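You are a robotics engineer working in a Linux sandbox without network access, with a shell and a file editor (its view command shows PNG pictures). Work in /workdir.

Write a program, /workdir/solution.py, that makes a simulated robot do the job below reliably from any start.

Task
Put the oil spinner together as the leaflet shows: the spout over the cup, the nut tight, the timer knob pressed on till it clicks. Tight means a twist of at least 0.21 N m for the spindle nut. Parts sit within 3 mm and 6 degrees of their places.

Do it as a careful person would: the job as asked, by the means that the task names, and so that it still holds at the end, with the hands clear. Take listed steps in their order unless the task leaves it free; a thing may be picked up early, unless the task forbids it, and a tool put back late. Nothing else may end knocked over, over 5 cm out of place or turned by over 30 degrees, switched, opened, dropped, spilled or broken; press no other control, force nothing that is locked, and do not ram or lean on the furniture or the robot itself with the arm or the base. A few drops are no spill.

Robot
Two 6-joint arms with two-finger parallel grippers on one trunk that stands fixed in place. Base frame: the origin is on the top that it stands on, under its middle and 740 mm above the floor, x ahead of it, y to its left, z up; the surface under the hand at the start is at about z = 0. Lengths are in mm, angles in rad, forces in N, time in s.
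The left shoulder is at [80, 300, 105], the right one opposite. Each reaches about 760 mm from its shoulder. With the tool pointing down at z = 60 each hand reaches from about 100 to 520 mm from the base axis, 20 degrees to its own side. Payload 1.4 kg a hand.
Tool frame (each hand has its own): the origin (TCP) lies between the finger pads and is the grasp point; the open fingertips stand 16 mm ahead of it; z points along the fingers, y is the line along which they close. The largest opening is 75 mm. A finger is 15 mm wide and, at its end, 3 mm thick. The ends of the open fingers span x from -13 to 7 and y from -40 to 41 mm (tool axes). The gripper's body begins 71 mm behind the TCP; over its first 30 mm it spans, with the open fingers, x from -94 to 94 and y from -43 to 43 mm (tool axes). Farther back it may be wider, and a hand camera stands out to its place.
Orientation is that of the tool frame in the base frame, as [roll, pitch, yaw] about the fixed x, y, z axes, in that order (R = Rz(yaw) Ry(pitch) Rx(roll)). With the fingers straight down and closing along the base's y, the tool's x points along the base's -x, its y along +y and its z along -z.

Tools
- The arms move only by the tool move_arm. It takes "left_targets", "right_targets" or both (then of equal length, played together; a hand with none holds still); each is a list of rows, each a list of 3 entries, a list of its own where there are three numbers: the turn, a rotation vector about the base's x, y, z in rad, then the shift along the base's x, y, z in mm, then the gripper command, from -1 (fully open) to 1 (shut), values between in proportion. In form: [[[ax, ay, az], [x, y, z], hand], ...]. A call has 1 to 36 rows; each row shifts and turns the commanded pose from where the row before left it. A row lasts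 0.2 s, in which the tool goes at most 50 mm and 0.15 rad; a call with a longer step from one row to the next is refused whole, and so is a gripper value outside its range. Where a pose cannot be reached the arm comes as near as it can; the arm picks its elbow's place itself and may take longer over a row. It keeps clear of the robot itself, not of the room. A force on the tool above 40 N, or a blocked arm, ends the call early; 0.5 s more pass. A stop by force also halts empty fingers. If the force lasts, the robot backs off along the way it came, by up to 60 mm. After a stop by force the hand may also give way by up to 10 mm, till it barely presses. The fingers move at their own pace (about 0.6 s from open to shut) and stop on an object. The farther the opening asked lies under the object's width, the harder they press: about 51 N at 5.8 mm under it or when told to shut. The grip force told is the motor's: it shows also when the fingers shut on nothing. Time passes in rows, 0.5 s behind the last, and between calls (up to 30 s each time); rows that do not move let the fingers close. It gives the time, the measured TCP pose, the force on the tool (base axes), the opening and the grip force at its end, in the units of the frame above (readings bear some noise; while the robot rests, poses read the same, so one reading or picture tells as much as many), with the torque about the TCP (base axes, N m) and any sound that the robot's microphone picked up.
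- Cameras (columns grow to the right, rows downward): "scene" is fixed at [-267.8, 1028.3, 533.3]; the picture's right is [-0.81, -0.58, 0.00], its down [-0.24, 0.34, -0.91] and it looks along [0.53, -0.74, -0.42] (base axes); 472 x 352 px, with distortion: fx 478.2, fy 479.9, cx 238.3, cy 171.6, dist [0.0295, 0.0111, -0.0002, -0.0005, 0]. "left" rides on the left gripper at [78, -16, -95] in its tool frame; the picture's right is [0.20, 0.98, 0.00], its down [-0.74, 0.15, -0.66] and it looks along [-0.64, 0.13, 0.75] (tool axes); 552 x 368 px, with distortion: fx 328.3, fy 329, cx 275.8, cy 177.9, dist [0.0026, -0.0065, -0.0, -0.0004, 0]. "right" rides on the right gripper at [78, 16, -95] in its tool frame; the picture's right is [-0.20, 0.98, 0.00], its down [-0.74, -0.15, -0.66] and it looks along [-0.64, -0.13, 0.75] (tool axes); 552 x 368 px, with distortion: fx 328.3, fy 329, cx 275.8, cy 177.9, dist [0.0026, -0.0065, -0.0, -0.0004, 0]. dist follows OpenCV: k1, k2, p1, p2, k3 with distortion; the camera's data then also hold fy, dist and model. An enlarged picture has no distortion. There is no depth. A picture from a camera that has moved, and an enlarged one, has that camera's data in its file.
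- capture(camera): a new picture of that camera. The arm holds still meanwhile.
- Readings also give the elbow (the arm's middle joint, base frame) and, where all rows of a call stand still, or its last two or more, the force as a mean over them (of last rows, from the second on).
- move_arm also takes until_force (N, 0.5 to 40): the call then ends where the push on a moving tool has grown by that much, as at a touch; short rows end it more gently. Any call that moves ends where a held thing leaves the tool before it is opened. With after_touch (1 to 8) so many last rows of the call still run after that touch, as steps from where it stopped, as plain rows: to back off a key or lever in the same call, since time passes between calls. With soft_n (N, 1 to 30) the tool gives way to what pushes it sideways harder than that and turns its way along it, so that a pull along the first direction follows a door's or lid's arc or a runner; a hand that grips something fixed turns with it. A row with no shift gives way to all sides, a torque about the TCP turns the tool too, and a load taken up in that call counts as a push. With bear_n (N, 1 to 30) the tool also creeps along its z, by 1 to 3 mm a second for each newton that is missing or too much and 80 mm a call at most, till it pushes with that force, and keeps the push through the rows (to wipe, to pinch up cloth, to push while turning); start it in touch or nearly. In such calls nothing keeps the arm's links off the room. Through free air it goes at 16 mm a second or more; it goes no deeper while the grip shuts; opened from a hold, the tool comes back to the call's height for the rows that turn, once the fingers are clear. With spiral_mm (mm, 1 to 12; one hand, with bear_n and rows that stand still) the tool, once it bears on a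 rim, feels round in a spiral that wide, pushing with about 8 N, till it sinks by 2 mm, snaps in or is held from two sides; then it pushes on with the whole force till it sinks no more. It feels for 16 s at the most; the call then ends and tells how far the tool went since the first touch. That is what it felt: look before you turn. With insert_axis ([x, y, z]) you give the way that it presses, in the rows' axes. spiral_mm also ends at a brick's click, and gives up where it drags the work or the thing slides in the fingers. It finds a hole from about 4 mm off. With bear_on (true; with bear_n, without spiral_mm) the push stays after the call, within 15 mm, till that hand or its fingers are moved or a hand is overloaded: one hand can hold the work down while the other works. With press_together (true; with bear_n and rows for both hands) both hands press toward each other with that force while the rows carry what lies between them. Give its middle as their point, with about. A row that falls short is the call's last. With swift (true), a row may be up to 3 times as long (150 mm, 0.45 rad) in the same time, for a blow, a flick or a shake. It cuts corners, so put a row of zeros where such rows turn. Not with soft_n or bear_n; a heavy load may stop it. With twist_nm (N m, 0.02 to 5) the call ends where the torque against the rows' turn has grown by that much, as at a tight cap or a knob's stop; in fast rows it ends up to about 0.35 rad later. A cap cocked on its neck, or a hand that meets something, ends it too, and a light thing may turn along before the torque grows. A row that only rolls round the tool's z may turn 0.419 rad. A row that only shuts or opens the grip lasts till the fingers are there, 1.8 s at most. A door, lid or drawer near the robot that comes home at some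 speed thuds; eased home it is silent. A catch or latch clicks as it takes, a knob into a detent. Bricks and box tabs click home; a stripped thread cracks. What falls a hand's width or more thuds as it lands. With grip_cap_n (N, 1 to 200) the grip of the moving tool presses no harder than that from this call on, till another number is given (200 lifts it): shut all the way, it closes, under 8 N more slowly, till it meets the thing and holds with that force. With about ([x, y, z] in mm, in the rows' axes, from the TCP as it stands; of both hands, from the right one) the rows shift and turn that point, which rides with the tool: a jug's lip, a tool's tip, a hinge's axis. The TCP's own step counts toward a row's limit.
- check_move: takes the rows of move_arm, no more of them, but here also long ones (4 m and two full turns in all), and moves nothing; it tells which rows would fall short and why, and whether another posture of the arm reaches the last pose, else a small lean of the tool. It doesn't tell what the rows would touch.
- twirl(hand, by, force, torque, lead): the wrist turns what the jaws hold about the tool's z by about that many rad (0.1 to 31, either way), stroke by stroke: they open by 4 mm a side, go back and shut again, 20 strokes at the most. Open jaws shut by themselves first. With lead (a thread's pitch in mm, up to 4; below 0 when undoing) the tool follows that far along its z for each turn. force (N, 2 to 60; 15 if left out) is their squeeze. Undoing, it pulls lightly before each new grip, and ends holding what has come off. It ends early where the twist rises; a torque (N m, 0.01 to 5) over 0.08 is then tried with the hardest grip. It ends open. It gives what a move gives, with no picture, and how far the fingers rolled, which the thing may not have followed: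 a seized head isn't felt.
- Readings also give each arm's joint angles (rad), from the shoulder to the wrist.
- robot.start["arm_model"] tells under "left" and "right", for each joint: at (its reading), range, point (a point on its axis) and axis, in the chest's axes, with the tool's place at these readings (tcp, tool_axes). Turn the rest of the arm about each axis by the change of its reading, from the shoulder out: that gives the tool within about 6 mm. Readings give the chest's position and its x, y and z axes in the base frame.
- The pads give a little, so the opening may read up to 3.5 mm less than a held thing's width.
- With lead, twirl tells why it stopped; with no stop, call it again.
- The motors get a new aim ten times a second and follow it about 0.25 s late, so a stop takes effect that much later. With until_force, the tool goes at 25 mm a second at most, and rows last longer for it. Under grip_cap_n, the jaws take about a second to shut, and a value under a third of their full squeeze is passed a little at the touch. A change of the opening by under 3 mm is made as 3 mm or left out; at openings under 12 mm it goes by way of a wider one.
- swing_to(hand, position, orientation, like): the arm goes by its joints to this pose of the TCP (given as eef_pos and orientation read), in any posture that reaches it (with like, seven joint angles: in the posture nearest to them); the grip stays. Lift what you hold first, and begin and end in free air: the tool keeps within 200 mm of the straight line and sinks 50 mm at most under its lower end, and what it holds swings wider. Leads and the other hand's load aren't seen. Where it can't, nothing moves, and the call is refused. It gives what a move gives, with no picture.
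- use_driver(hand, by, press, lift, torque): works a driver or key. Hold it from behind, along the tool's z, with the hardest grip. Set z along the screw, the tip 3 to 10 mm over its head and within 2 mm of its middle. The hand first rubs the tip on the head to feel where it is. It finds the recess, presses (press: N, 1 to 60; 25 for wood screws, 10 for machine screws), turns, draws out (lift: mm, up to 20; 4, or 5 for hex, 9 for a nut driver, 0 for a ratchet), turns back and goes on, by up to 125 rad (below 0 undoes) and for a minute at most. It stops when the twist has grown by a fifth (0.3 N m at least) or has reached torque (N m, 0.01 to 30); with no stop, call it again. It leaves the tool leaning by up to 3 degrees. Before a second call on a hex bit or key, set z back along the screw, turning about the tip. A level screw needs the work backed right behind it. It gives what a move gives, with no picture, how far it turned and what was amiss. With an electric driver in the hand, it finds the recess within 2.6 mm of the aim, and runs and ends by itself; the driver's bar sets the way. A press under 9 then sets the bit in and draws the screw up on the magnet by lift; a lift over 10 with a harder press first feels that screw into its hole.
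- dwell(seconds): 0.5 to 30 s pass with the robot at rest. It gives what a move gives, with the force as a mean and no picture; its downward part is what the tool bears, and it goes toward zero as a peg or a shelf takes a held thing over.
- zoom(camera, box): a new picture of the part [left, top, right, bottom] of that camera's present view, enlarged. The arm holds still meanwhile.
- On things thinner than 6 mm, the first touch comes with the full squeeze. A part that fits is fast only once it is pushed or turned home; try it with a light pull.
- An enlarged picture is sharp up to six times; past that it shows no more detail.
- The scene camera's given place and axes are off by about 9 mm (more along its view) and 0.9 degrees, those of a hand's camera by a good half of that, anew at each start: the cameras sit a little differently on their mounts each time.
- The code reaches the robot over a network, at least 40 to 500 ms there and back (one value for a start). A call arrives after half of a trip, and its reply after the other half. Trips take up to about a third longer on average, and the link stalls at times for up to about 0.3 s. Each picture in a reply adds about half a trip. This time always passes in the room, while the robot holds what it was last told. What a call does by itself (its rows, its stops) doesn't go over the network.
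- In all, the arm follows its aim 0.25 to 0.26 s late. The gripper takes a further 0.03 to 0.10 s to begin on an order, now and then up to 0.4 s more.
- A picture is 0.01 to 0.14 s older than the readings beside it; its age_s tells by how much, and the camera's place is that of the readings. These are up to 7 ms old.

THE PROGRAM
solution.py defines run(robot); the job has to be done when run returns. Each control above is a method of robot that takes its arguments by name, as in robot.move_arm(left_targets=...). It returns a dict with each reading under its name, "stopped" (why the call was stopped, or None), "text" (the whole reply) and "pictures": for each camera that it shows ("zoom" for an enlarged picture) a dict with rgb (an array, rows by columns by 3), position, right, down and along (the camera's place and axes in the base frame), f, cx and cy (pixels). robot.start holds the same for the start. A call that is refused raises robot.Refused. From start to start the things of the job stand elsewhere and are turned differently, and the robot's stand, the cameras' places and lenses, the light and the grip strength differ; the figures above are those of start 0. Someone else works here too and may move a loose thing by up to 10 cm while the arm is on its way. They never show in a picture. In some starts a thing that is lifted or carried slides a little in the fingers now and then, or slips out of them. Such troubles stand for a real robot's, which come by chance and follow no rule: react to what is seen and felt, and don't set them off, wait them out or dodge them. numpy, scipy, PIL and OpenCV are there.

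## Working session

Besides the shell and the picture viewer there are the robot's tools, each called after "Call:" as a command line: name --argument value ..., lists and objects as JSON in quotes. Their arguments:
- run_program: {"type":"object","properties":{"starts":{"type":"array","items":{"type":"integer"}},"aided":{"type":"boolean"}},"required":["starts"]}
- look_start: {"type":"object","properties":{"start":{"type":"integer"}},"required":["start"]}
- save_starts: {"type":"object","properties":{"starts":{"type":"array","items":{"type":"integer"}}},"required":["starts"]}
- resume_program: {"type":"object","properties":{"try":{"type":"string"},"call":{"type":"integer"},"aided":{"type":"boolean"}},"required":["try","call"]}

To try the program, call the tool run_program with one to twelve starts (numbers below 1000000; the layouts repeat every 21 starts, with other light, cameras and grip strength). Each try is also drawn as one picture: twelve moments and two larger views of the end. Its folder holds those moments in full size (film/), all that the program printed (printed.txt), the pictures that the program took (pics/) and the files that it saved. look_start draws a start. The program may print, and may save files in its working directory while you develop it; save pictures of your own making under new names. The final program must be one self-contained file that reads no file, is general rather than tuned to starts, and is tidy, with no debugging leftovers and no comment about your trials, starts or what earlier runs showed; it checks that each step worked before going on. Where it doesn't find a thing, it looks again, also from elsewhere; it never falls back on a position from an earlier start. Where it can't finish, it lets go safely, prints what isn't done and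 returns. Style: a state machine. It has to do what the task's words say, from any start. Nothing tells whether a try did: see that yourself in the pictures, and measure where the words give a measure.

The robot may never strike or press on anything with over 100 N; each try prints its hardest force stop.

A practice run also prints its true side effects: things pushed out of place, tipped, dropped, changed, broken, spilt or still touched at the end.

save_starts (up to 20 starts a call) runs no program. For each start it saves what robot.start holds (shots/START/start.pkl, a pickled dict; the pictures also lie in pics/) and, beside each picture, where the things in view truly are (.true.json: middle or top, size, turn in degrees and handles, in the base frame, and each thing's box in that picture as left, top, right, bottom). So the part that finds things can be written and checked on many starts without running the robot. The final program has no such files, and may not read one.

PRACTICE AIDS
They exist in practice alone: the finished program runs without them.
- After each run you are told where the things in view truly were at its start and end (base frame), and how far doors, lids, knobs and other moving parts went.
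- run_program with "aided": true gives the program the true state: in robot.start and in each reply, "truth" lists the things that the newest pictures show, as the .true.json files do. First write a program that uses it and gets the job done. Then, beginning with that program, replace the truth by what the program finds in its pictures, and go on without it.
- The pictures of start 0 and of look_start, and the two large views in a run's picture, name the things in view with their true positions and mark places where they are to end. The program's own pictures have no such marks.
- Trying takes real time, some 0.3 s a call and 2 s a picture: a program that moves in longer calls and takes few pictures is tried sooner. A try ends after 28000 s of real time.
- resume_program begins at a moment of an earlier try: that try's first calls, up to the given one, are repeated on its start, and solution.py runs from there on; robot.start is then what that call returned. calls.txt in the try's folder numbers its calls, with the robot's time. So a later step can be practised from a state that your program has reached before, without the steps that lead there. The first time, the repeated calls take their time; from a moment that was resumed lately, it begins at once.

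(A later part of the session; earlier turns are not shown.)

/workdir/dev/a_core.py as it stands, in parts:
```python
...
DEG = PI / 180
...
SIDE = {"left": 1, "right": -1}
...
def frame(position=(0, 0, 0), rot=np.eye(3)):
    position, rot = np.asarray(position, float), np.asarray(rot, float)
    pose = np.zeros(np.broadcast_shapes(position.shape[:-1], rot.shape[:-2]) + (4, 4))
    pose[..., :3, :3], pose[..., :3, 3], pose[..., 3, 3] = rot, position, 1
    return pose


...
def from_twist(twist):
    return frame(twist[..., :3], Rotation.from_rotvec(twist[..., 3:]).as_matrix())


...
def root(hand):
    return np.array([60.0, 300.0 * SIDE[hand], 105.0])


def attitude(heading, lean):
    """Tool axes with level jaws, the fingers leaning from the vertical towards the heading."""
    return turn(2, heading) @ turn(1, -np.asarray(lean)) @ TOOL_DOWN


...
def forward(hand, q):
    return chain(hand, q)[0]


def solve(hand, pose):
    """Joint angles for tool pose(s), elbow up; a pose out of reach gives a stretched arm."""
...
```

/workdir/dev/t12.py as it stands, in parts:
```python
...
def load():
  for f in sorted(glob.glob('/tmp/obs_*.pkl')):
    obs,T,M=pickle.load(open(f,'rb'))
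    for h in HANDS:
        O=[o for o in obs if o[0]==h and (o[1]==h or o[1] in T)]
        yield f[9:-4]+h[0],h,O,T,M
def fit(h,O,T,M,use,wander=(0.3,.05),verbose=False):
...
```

```bash
cd /workdir; cat dev/b_vision.py; ls runs; ls /tmp/obs_*
```

```text
# ---------------------------------------------------------------- pictures

def ramp(value, low, high):
    return np.clip((value - low) / (high - low), 0, 1)


def colour_match(rgb, colour):
    """How well colours (..., 3; 0 to 1) fit a named colour, from 0 to 1."""
    r, g, b = np.moveaxis(rgb, -1, 0)
    top = rgb.max(-1) + 0.02
    saturation = (top - 0.02 - rgb.min(-1)) / top
    if colour == "blue":
        return ramp((b - r) / top, 0.22, 0.42) * ramp((b - g) / top, -0.08, 0.04)
    if colour == "red":
        return ramp((r - g) / top, 0.3, 0.48) * ramp((g - b) / top, 0.3, 0.2)
    if colour == "yellow":
        return ramp((g - b) / top, 0.42, 0.6) * ramp(r / top, 0.6, 0.8)
    if colour == "brass":
        return ramp(saturation, 0.4, 0.75) * ramp((g - b) / top, 0.2, 0.35)
    if colour == "white":
        return ramp(saturation, 0.4, 0.22) * ramp(top, 0.25, 0.9)
    if colour == "black":
        return ramp(top, 0.48, 0.2) * ramp(saturation * top, 0.16, 0.08)
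    return ramp(saturation * top, 0.3, 0.12)


class Picture:
    """An undistorted picture, with what is needed to project into it."""

    def __init__(self, hand, shot):
        self.hand = hand
        self.focal = np.array([shot["f"], shot.get("fy", shot["f"])])
        self.centre = np.array([shot["cx"], shot["cy"]])
        rgb = np.ascontiguousarray(shot["rgb"])
        if np.any(shot.get("dist", 0)):
            matrix = np.array([[self.focal[0], 0, shot["cx"]], [0, self.focal[1], shot["cy"]], [0, 0, 1]])
            maps = cv2.initUndistortRectifyMap(matrix, np.asarray(shot["dist"], float), None, matrix,
                                               rgb.shape[1::-1], cv2.CV_32FC1)
            rgb = cv2.remap(rgb, *maps, cv2.INTER_LINEAR, borderMode=cv2.BORDER_REPLICATE)
        self.rgb = rgb.astype(np.float32) / 255
        self.size = np.array(rgb.shape[1::-1])

    def project(self, points):
        return points[..., :2] / np.maximum(points[..., 2:], 1.0) * self.focal + self.centre

    def contains(self, pixels, border=3):
        return ((pixels >= border) & (pixels <= self.size - 1 - border)).all(-1)

    def sample(self, pixels, image=None):
        pixels = pixels.astype(np.float32)
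        return cv2.remap(self.rgb if image is None else image, pixels[..., 0], pixels[..., 1], cv2.INTER_LINEAR,
                         borderMode=cv2.BORDER_REPLICATE)


def outline(picture, pose, piece):
    """Points on a convex piece's outline as a camera sees it, with their outward normals."""
    seen = apply(pose, piece.points)
    points, seen = piece.points[seen[:, 2] > 12], seen[seen[:, 2] > 12]
    if len(points) < 3:
        return np.zeros((0, 3)), np.zeros((0, 2))
    pixels = picture.project(seen)
    first = cv2.convexHull(pixels.astype(np.float32), returnPoints=False).ravel()
    second = np.roll(first, -1)
    edges = pixels[second] - pixels[first]
    lengths = np.linalg.norm(edges, axis=1) + 1e-9
    ends = np.cumsum(lengths)
    count = int(np.clip(ends[-1] / 4, 8, max(piece.samples, piece.samples * ends[-1] / 1200)))
    along = (np.arange(min(count, 600)) + 0.5) * ends[-1] / min(count, 600)
    edge = np.searchsorted(ends, along)
    share = 1 - (ends[edge] - along) / lengths[edge]
    near, far = seen[first[edge], 2], seen[second[edge], 2]
    share = share * near / (share * near + (1 - share) * far)
    result = points[first[edge]] + share[:, None] * (points[second[edge]] - points[first[edge]])
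    normals = edges[edge][:, ::-1] * [1, -1] / lengths[edge, None]
    keep = (result[:, 2] >= piece.heights[0]) & (result[:, 2] <= piece.heights[1])
    return result[keep], normals[keep]


def behind_solids(eye, points, solids):
    """Which points an upright cylinder hides from the eye (all in the cylinders' frame)."""
    ray = points - eye
    hidden = np.zeros(ray.shape[:-1], bool)
    ray = ray * (1 - 1.5 / np.linalg.norm(ray, axis=-1, keepdims=True))
    flat = (ray[..., :2] ** 2).sum(-1) + 1e-9
    rise = np.where(abs(ray[..., 2]) < 1e-6, 1e-6, ray[..., 2])
    for x, y, radius, low, high, wall in solids:
        start = eye[..., :2] - [x, y]
        closest = -(ray[..., :2] * start).sum(-1) / flat
        square = closest ** 2 - ((start ** 2).sum(-1) - (radius - 1.2) ** 2) / flat
        half = np.sqrt(np.maximum(square, 0))
        levels = (low + 0.8 - eye[..., 2]) / rise, (high - 0.8 - eye[..., 2]) / rise
        enter, leave = np.maximum(np.minimum(*levels), 0), np.minimum(np.maximum(*levels), 1)
        if wall:
            hit = ((enter < closest - half) & (closest - half < leave)
                   | (enter < closest + half) & (closest + half < leave))
        else:
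            hit = np.maximum(enter, closest - half) < np.minimum(leave, closest + half)
        hidden |= hit & (square > 0)
    return hidden


def behind_hull(eye, points, planes, margin):
    """Which points a convex body, grown by a margin, hides from the eye."""
    start = eye @ planes[:, :3].T + planes[:, 3] - margin
    slope = (points - eye) @ planes[:, :3].T
    crossing = -start / np.where(abs(slope) < 1e-9, 1e-9, slope)
    enter = np.where(slope < 0, crossing, 0).max(-1)
    leave = np.where(slope >= 0, crossing, 1).min(-1)
    return enter < np.minimum(leave, 1)


def behind_spheres(eye, points, centres, radii):
    """Which points the spheres hide from the eye; those right beside the eye do not count."""
    ray, away = (points - eye)[..., None, :], centres - eye[..., None, :]
    share = np.clip((ray * away).sum(-1) / (ray * ray).sum(-1), 0, 1)
    near = np.linalg.norm(away - share[..., None] * ray, axis=-1) < radii
    return (near & (np.linalg.norm(away, axis=-1) > radii + 60)).any(-1)


def behind_gripper(eye, points, gap, margin):
    """Which points the gripper hides from the eye (all in the tool's frame)."""
    hidden = behind_hull(eye, points, HOUSING_PLANES, margin)
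    for side in (1, -1):
        mirror, offset = np.array([1, side, 1]), np.array([0, gap / 2, 0])
        hidden |= behind_hull(eye * mirror - offset, points * mirror - offset, FINGER_PLANES, margin)
    return hidden


class Lines:
    """Short search lines across a model's outlines, and how much each place on them looks like the edge."""

    def __init__(self, picture, pose, pieces, visible, covariance, longest):
        parts = [outline(picture, pose, piece) for piece in pieces]
        which = np.concatenate([np.full(len(part[0]), i) for i, part in enumerate(parts)])
        points, normals = (np.concatenate([part[k] for part in parts]) for k in (0, 1))
        seen = apply(pose, points)
        pixels = picture.project(seen)
        keep = picture.contains(pixels) & visible(points, pose)
        self.points, self.which, self.normals, self.pixels, seen = (
            a[keep] for a in (points, which, normals, pixels, seen))
        self.count = len(self.points)
        if self.count < 8:
            return
        self.scale = picture.focal[0] / seen[:, 2]
        across = np.column_stack([self.normals * picture.focal / seen[:, 2:], np.zeros(self.count)])
        across[:, 2] = -(across[:, :2] * seen[:, :2]).sum(1) / seen[:, 2]
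        across = across @ pose[:3, :3]
        self.jacobian = np.hstack([across, np.cross(self.points, across)])
        self.noise = np.hypot(0.6, self.scale * np.array([piece.slack for piece in pieces])[self.which])
        doubt = np.sqrt(np.einsum("ni,ij,nj->n", self.jacobian, covariance, self.jacobian))
        self.reach = int(np.clip(3.2 * doubt.max() + 6, 8, longest))
        self.offsets = np.arange(-self.reach, self.reach + 1.0)
        self.strength = self._edges(picture, pieces)

    def _edges(self, picture, pieces):
        grid = self.pixels[:, None] + self.offsets[:, None] * self.normals[:, None]
        tangent = self.normals[:, None, ::-1] * [1, -1]
        steps = np.arange(-3, 4.0)
        stack = np.stack([picture.sample(grid + step * tangent) for step in steps])
        colours = stack.mean(0)
        self.slope = np.linalg.norm(gaussian_filter1d(np.sqrt(colours + 0.01), 1.0, axis=1, order=1), axis=2)
        lengthwise = np.linalg.norm(np.sqrt(stack[4:].mean(0) + 0.01) - np.sqrt(stack[:3].mean(0) + 0.01), axis=2) / 4
        slope = np.maximum(self.slope - 0.7 * maximum_filter1d(lengthwise, 3, axis=1), 0)
        strength = slope ** 2 / (slope ** 2 + 0.009 ** 2) * (0.7 + 0.3 * ramp(slope, 0.01, 0.05))
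        for index, piece in enumerate(pieces):
            rows = self.which == index
            if piece.colour and rows.any():
                match = np.pad(gaussian_filter1d(colour_match(colours[rows], piece.colour), 0.8, axis=1),
                               ((0, 0), (3, 3)), "edge")
                inner, outer = match[:, :-6], match[:, 6:]
                strength[rows] *= 0.08 + 0.92 * ramp(inner, 0.1, 0.5) * ramp(inner - outer, -0.25, 0.3)
        peaks = (self.slope >= maximum_filter1d(self.slope, 3, axis=1)) & picture.contains(grid, 2)
        peaks[:, [0, -1]] = False
        return strength * peaks

    def support(self):
        """Each line's support for the edge lying at each offset."""
        gaps = self.offsets[:, None] - self.offsets
        width = np.median(self.noise) * 1.5
        near = min(int(3 * width) + 1, self.reach)
        padded = np.pad(self.strength, ((0, 0), (near, near)))
        return np.max([padded[:, near + k:near + k + len(gaps)] * np.exp(-0.5 * (k / width) ** 2)
                       for k in range(-near, near + 1)], axis=0)

    def consensus(self, mean, covariance, rng, tries=500):
        """The twist that most lines agree with, from random chains of edge choices."""
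        twists, covariances = np.tile(mean, (tries, 1)), np.tile(covariance, (tries, 1, 1))
        weights = self.strength.max(1) + 0.02
        for line in rng.choice(self.count, (14, tries), p=weights / weights.sum()):
            row = self.jacobian[line]
            gain = np.einsum("tij,tj->ti", covariances, row)
            variance = (gain * row).sum(1) + 2 * self.noise[line] ** 2
            misses = self.offsets - (row * twists).sum(1)[:, None]
            odds = np.cumsum(self.strength[line] ** 2 * np.exp(-0.5 * misses ** 2 / variance[:, None]), axis=1)
            draw = rng.random(tries) * (odds[:, -1] + 0.04)
            pick = np.minimum((odds < draw[:, None]).sum(1), len(self.offsets) - 1)
            step = gain * ((draw < odds[:, -1]) / variance)[:, None]
            twists += step * misses[np.arange(tries), pick][:, None]
            covariances -= step[:, :, None] * gain[:, None]
        support, precision = self.support(), np.linalg.inv(covariance)

        def worth(candidates):
            index = np.clip(np.rint(candidates @ self.jacobian.T).astype(int) + self.reach, 0, 2 * self.reach)
            away = candidates - mean
            return (support[np.arange(self.count), index].sum(1) * min(1.0, 80 / self.count)
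                    - 0.35 * np.einsum("ti,ij,tj->t", away, precision, away))

        best = twists[np.argsort(-worth(twists))[:8]]
        best = np.array([self.refine(twist, mean, precision, (3, 2, 1.5))[0] for twist in best])
        return best[np.argmax(worth(best))]

    def refine(self, twist, mean, precision, widths):
        """Weighted least squares on the nearest edges: the twist, its equations and each line's weight."""
        rows = np.arange(self.count)
        dilution = max(1.0, self.count / 24)
        for width in widths:
            misses = (self.offsets - (self.jacobian @ twist)[:, None]) / (width * self.noise[:, None])
            odds = self.strength * np.exp(-0.5 * misses ** 2)
            pick = np.clip(odds.argmax(1), 1, len(self.offsets) - 2)
            weight = odds[rows, pick]
            before, at, after = (self.slope[rows, pick + k] for k in (-1, 0, 1))
            found = self.offsets[pick] + np.clip((after - before) / (2 * (2 * at - before - after) + 1e-9), -0.5, 0.5)
            weighted = self.jacobian.T * weight / self.noise ** 2 / dilution
            information, vector = weighted @ self.jacobian, weighted @ found
            twist = np.linalg.solve(information + precision, vector + precision @ mean)
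        return twist, information, vector, weight


@dataclass
class Fit:
    """A model's pose in a camera, and the equations that the edges give for a twist of that pose."""
    pose: np.ndarray
    information: np.ndarray
    vector: np.ndarray
    quality: float
    surprise: float
    lines: Lines
    weight: np.ndarray

    def share(self, index):
        rows = self.lines.which == index
        return self.weight[rows].sum() / max(rows.sum(), 6)


def fit_model(picture, guess, covariance, pieces, visible, rng):
    """Fits a model to the picture's edges near a guessed pose; None where too little of it is in view."""
    pose, precision = guess, np.linalg.inv(covariance)
    for longest in (110, 30, 10, 8):
        mean = to_twist(inverse(pose) @ guess)
        lines = Lines(picture, pose, pieces, visible, covariance, longest)
        if lines.count < 8:
            return None
        if longest == 110:
            twist = lines.consensus(mean, covariance, rng)
        elif longest == 30:
            local = np.linalg.inv(precision + lines.jacobian.T @ lines.jacobian / lines.count / 4)
            twist = lines.consensus(local @ precision @ mean, local, rng, 200)
        else:
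            twist, information, vector, weight = lines.refine(np.zeros(6), mean, precision, (2.5, 2, 2))
        pose = pose @ from_twist(twist)
    away = twist - mean
    return Fit(pose, information, vector - information @ twist, weight.mean(), away @ precision @ away, lines, weight)
002_start6
003_start18
004_start18
005_start0
005_start17
006_start0
006_start17
007_start18
008_start18
009_start0
009_start17
010_start0
010_start17
010_start3
011_start1
011_start10
011_start13
011_start2
011_start5
011_start6
011_start7
011_start8
012_start2
012_start8
/tmp/obs_010_start0.pkl
/tmp/obs_010_start17.pkl
/tmp/obs_010_start3.pkl
/tmp/obs_011_start1.pkl
/tmp/obs_011_start10.pkl
/tmp/obs_011_start5.pkl
/tmp/obs_011_start7.pkl
/tmp/obs_011_start8.pkl
```

View /workdir/start0/pics/000_scene.png

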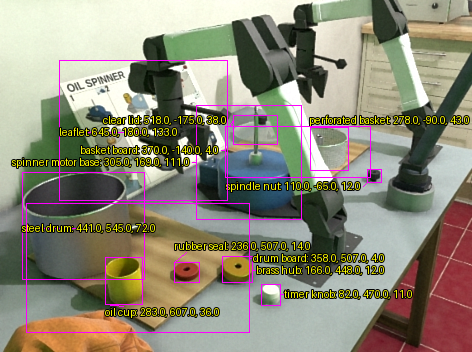

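```bash
cd /workdir; cat runs/012_start2/log.txt | head -150; ls runs/012_start2 | head -30; cat dev/off.py; cat shots/0/pics/000_scene.true.json | head -c 2500
```

```text
  mount left q0.97 s1 n58 10/10 [-1.   1.5 -1.9 -0.1 -0.1  0.1]
  mount right q0.99 s4 n56 10/10 [-4.4 -1.1 -5.5  0.2 -0.3  0.3]
== find_spinner base #6 t14
  mount left q0.96 s0 n58 10/10 [-0.8  1.5 -1.9 -0.1 -0.1  0.1]
  #9l NEW base q0.63 s0 n87 8/8/6/9/7/3/2/2 [287.7 176.4   0. ] err [ 6.5 -2.7  0. ] tilt 0.0/0 yaw -1.2
  mount left q0.89 s0 n58 9/9 [-0.7  1.9 -2.   0.1 -0.2  0.1]
  #11l base q0.62 s2 n79 9/8/7/8/5/3/1/2  err [-0.4 -2.3  0. ] tilt 0.1/0 yaw -0.8
  #13l base q0.66 s1 n144 7/8/7/-/5/5/5/6  err [ 1.  -2.4  0. ] tilt 0.1/0 yaw -1.1
  #15l base q0.59 s4 n134 6/8/6/4/5/4/4/5  err [ 1.  -1.8  0. ] tilt 0.1/0 yaw -1.0
  #18r base q0.67 s1 n167 7/8/8/5/7/3/3/4  err [ 1.1 -1.5  0. ] tilt 0.1/0 yaw -1.0
  #20r base q0.73 s3 n124 8/9/7/-/6/3/6/4  err [ 1.2 -1.5  0. ] tilt 0.1/0 yaw -0.9
== survey base #20 t50
  #23l NEW drum q0.79 s1 n143 8/9/6 [438.9 463.1   5.5] err [-0.9 -7.3 -2.5] tilt 0.4/0 yaw -88.8
  #23l NEW hub q0.90 s0 n55 9/7 [252.  491.7   3.3] err [-2.  -0.3 -4.7] tilt 0.6/0
  #25l NEW seal q0.79 s1 n25 9/5 [ 33.2 475.3   6.6] err [ 3.8 -2.   6.6] tilt 3.6/0
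  #25l NEW knob q0.80 s1 n43 7/9 [170.8 478.6   4.4] err [ 1.  -3.3  3.8] tilt 5.1/0
  #27l base q0.55 s2 n28 5/7  err [ 0.8 -2.3 -0. ] tilt 0.2/0 yaw -0.9
  #27l NEW cup q0.76 s1 n70 7/9 [244.1 607.2   4. ] err [ 5.3 -0.2 -4. ] tilt 0.9/0
  #32r NEW basket q0.79 s1 n153 7/9/5/8 [ 224.  -142.1    4.3] err [-7.7 -4.4 -3.8] tilt 2.5/0
  #32r NEW nut q0.83 s1 n31 9/-/7 [ 200.5 -277.1    6. ] err [-7.7 -4.3 -2. ] tilt 1.4/0
  #34r NEW lid q0.69 s4 n94 8/8/7 [ 486.3 -261.2    3.9] err [-3.1 -4.  -4.2] tilt 6.1/5
== choose base #36 t95
  #39l cup q0.78 s9 n103 7/9  err [ 4.1 -1.1 -1.3] tilt 1.1/0
== fetch cup #39 t102 left lean 5 m22 rest None
  #42l cup q0.02 s1 n110 0/1 REJ 
cup: it is no longer where it lay
== recover cup #42 t106
== finish cup #42 t106
Not done: cup, drum, seal, hub, basket, nut, lid, knob
real 95s (robot 80) cpu 15 calls 44 pics 15
left arm [ -0.7  -8.6   7.8  -7.4 -11.1   5.8   0.    0.9   0.4   6.5   1.9  -0.2]
right arm [ -0.1   2.8   4.7  10.  -10.5  -9.9   0.   -0.    0.3   2.1   0.3  -0.1]
calls.txt
film
film.png
log.pkl
log.txt
o009l.jpg
o011l.jpg
o013l.jpg
o015l.jpg
o018r.jpg
o020r.jpg
o023l.jpg
o025l.jpg
o027l.jpg
o029l.jpg
o032r.jpg
o034r.jpg
o036r.jpg
o039l.jpg
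o042l.jpg
pics
printed.txt
solution.py
import json,pickle,sys,time
for f in 'a_core b_shapes b_vision c_world'.split(): exec(open(f+'.py').read())
np.set_printoptions(precision=1,suppress=True,linewidth=170)
MNT={h:frame([78,-16*SIDE[h],-95.4],Rotation.from_rotvec(v).as_matrix()) for h,v in (('left',[-.5993,-.4879,1.3043]),('right',[-.5147,-.6326,1.6904]))}
NM={'base':'base','cup':'cup','drum':'drum','seal':'seal','hub':'hub','basket':'basket','nut':'nut','lid':'lid','knob':'knob'}
def truthpose(t):
    n=t['name'].split()[-1];c=np.array(t['centre'],float);y=t['yaw']*DEG
    if n=='base': return frame([c[0],c[1],0],turn(2,y))@frame([10,0,0])
    c[2]-=t['size'][2]/2
    if n=='drum': return frame(c,turn(2,y+PI))@frame([-19,0,0])
    return frame(c)
def layout(s):
    w=World(MNT)
    for h in HANDS: w.read(h,solve(h,frame([200,420*SIDE[h],420],attitude(SIDE[h]*.6,70*DEG))),75)
    for c in ['scene','left','right']:
        for t in json.load(open(f'../shots/{s}/pics/000_{c}.true.json'))['things']:
            n=t['name'].split()[-1]
            if n in SHAPES: w.put(n,truthpose(t),spread(1,1))
    return w
STARTS=[0,1,2,3,5,6,7,8,10,13,14,15,17,18,19]
{"time_s": 0.0, "things": [{"name": "spinner motor base", "centre": [305.0, 169.0, 111.0], "size": [313.0, 184.0, 222.0], "yaw": 4.0, "tilt": 0, "foot_top_z": [0.0, 222.0], "box": [196, 105, 301, 219]}, {"name": "steel drum", "centre": [441.0, 545.0, 72.0], "size": [218.0, 180.0, 128.0], "yaw": 77.0, "tilt": 0, "foot_top_z": [8.0, 136.0], "box": [22, 172, 144, 279]}, {"name": "perforated basket", "centre": [278.0, -90.0, 43.0], "size": [150.0, 150.0, 70.0], "yaw": -90.0, "tilt": 0, "foot_top_z": [8.0, 78.0], "box": [310, 127, 348, 170]}, {"name": "rubber seal", "centre": [236.0, 507.0, 14.0], "size": [44.0, 42.0, 12.0], "yaw":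 -103.0, "tilt": 0, "foot_top_z": [8.0, 20.0], "box": [174, 262, 199, 282]}, {"name": "brass hub", "centre": [166.0, 448.0, 12.0], "size": [54.0, 54.0, 16.0], "yaw": -12.0, "tilt": 10, "foot_top_z": [-1.0, 26.0], "box": [222, 256, 252, 282]}, {"name": "oil cup", "centre": [283.0, 607.0, 36.0], "size": [56.0, 55.0, 56.0], "yaw": 72.0, "tilt": 0, "foot_top_z": [8.0, 64.0], "box": [105, 257, 142, 304]}, {"name": "clear lid", "centre": [518.0, -175.0, 38.0], "size": [184.0, 184.0, 60.0], "yaw": 60.0, "tilt": 0, "foot_top_z": [8.0, 68.0], "box": [233, 115, 277, 144]}, {"name": "spindle nut", "centre": [110.0, -65.0, 12.0], "size": [32.0, 32.0, 24.0], "yaw": 103.0, "tilt": 0, "foot_top_z": [0.0, 24.0], "box": [367, 169, 381, 182]}, {"name": "timer knob", "centre": [82.0, 470.0, 11.0], "size": [30.0, 30.0, 21.0], "yaw": 141.0, "tilt": 0, "foot_top_z": [0.0, 21.0], "box": [261, 284, 280, 305]}, {"name": "basket board", "centre": [370.0, -140.0, 4.0], "size": [260.0, 340.0, 8.0], "yaw": -90.0, "tilt": 0, "foot_top_z": [0.0, 8.0], "box": [225, 126, 370, 177]}, {"name": "drum board", "centre": [358.0, 507.0, 4.0], "size": [260.0, 340.0, 8.0], "yaw": -90.0, "tilt": 0, "foot_top_z": [0.0, 8.0], "box": [26, 203, 249, 332]}, {"name": "leaflet", "centre": [645.0, 180.0, 133.0], "size": [420.0, 193.0, 265.0], "yaw": -90.0, "tilt": 0, "foot_top_z": [0.0, 265.0], "box": [59, 60, 227, 200]}]}
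```

```bash
cd /workdir/dev; export OMP_NUM_THREADS=1 OPENBLAS_NUM_THREADS=1; cat > t14.py <<'E'
from t12 import *
D=list(load())
refs={'start':np.array([0,.44,1.33,1.38,0,0]),'lean':None}
for n,h,O,T,M in D:
    if n.endswith('8l'): O[:]=[o for o in O if o[1] not in('basket','nut','lid')]
    if n.endswith('10l') or n.endswith('0r'): O[:]=[o for o in O if o[1] not in ('nut',)]
    c,_,b,wd,qs=fit(h,O,T,M,'off mnt root rootr'.split(),(.6,.15))
    out=[]
    for q in [refs['start'],solve(h,frame([300,150*SIDE[h],250],attitude(-.5*SIDE[h],.6)))]:
        t=frame(root(h))@from_twist(b['root']+b['rootr'])@frame(-root(h))@forward(h,q+b['off']);r=forward(h,q)
        out+=[t[:3,3]-r[:3,3],Rotation.from_matrix(t[:3,:3]@r[:3,:3].T).as_rotvec()/DEG]
    print(f'{n:14s} n{len(qs)} off',b['off']/DEG,'root',b['root'][:3],b['rootr'][3:5]/DEG,'|',*out)
E
time python3 t14.py
```

```text
010_start0l    n7 off [ 0.7  0.9 -0.6  2.1 -1.8 -1.5] root [ 8.1  2.1 -5.4] [ 0.  -0.6] | [ 2.1  2.3 -2.8] [-1.8  1.7 -0.8] [ 2.4  4.2 -7. ] [ 0.8  1.7 -1.5]
010_start0r    n10 off [-0.4  0.7 -0.4 -0.5  0.4 -1.1] root [-2.3 -1.5 -0.9] [-0.6 -0.5] | [ 1.5 -1.7 -1.3] [-0.2 -0.6 -1.5] [ 0.4  2.6 -0.8] [ 0.3 -0.1 -1. ]
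010_start17l   n9 off [ 0.3  0.  -0.2  1.4 -3.1 -2.2] root [ 5.2  3.9 -7.1] [-0.1 -0.8] | [-0.  -1.6 -1. ] [-3.2  0.4 -1.9] [-4.1  1.9 -5.4] [-0.5  1.  -3.3]
010_start17r   n8 off [ 0.5  0.3 -0.1  2.3 -0.3 -0.1] root [ 6.4 -1.6 -5.8] [-0.1 -1.3] | [-3.2  0.3  2.2] [-0.3  1.3  0.4] [-4.4 -4.6 -5.5] [-1.6  0.8  0.2]
010_start3l    n9 off [-0.3  0.5  0.9 -1.3 -0.   2.1] root [-2.1  3.2 -0.8] [ 0. -1.] | [-0.5 -0.2 -1.9] [-0.  -0.9  1.8] [-2.5 -1.9 -2. ] [-1.  -0.3  1.4]
010_start3r    n8 off [ 0.2 -0.4 -0.2  0.4 -0.9  2.4] root [-2.2  4.4 -7.8] [-0.4 -1.2] | [-3.5  1.3  2.6] [-1.3 -1.3  2.6] [-5.5  1.3 -1.5] [-2.2 -2.4  1.7]
011_start1l    n6 off [-0.3  0.5  0.4 -3.6  0.5  1.3] root [-14.   -1.5   0.3] [-0.2 -0.6] | [-0.5 -2.7 -2.9] [ 0.3 -3.3  1. ] [-3.9 -9.6  5.3] [-2.  -2.7  1.1]
011_start1r    n8 off [ 0.3 -0.1 -0.3  1.1 -1.5 -1.7] root [ 3.4 -3.7 -4.3] [-0.5 -0.3] | [-0.2 -4.9  0.3] [-2.   0.4 -1.4] [ 0.  -5.9 -3.9] [-1.1  0.  -1.9]
011_start10l   n9 off [ 0.1  0.1 -0.4  6.1 -1.7 -1.8] root [23.3  4.1 -9.4] [ 0.1 -0.1] | [-0.4  1.1 -2.1] [-1.8  5.8 -1.5] [  1.9  14.  -17.1] [ 2.8  5.2 -2.3]
011_start10r   n8 off [-0.7 -0.  -0.3 -0.3  1.   0.1] root [-1.  -0.4 -3.3] [-0.   0.1] | [ 1.5 -1.8 -3.1] [ 1.  -0.5 -0.7] [ 1.1  0.  -1.6] [ 1.   0.  -0.1]
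011_start5l    n7 off [ 0.4  0.5 -0.4  3.3  0.7 -2. ] root [13.9 -5.8 -5.3] [ 0.1 -0.5] | [ 1.7  0.2 -0.9] [ 0.7  3.  -1.6] [ 6.4  4.7 -9. ] [ 3.4  1.6 -0.9]
011_start5r    n8 off [-0.5  0.9 -0.2  0.3 -0.2  2.1] root [ 0.9  3.3 -1.6] [-0.1 -0.7] | [ 0.3 -1.7 -1.4] [-0.3  0.3  1.7] [ 2.5  0.3 -2.3] [-1.8 -0.5  1.2]
011_start7l    n8 off [ 0.3  1.  -0.5  1.1  0.8  0.3] root [ 1.1  0.2 -8.4] [-0.3 -1.7] | [-1.8  4.1 -1.2] [ 0.6 -0.1  0.6] [-2.1  4.4 -4.2] [ 1.  -0.6  1. ]
011_start7r    n8 off [ 0.9 -0.3 -0.  -2.9 -0.9  2.2] root [-11.9  -0.1  -1.3] [-0.8 -0.2] | [0.3 1.3 0.2] [-1.8 -3.4  3.1] [-4.1  7.9  4.6] [-0.8 -3.9  2.1]
011_start8l    n9 off [-0.3  0.3  0.7  3.9  1.7  4.9] root [17.1 -1.3 -5.1] [-0.  -0.6] | [-2.  -1.6 -1.6] [2.  4.2 4.6] [  2.1   7.4 -13.7] [1.5 3.9 4.8]
011_start8r    n8 off [-0.7 -0.2 -1.8 -1.7  0.8 -1.6] root [-12.7  -1.5  -6.9] [-0.7  0.4] | [ 1.5 -2.  -2.8] [ 0.  -3.2 -2.3] [-3.9  5.7  3.5] [ 2.5 -1.9 -1.5]
real	0m0.656s
user	0m0.610s
sys	0m0.036s
```

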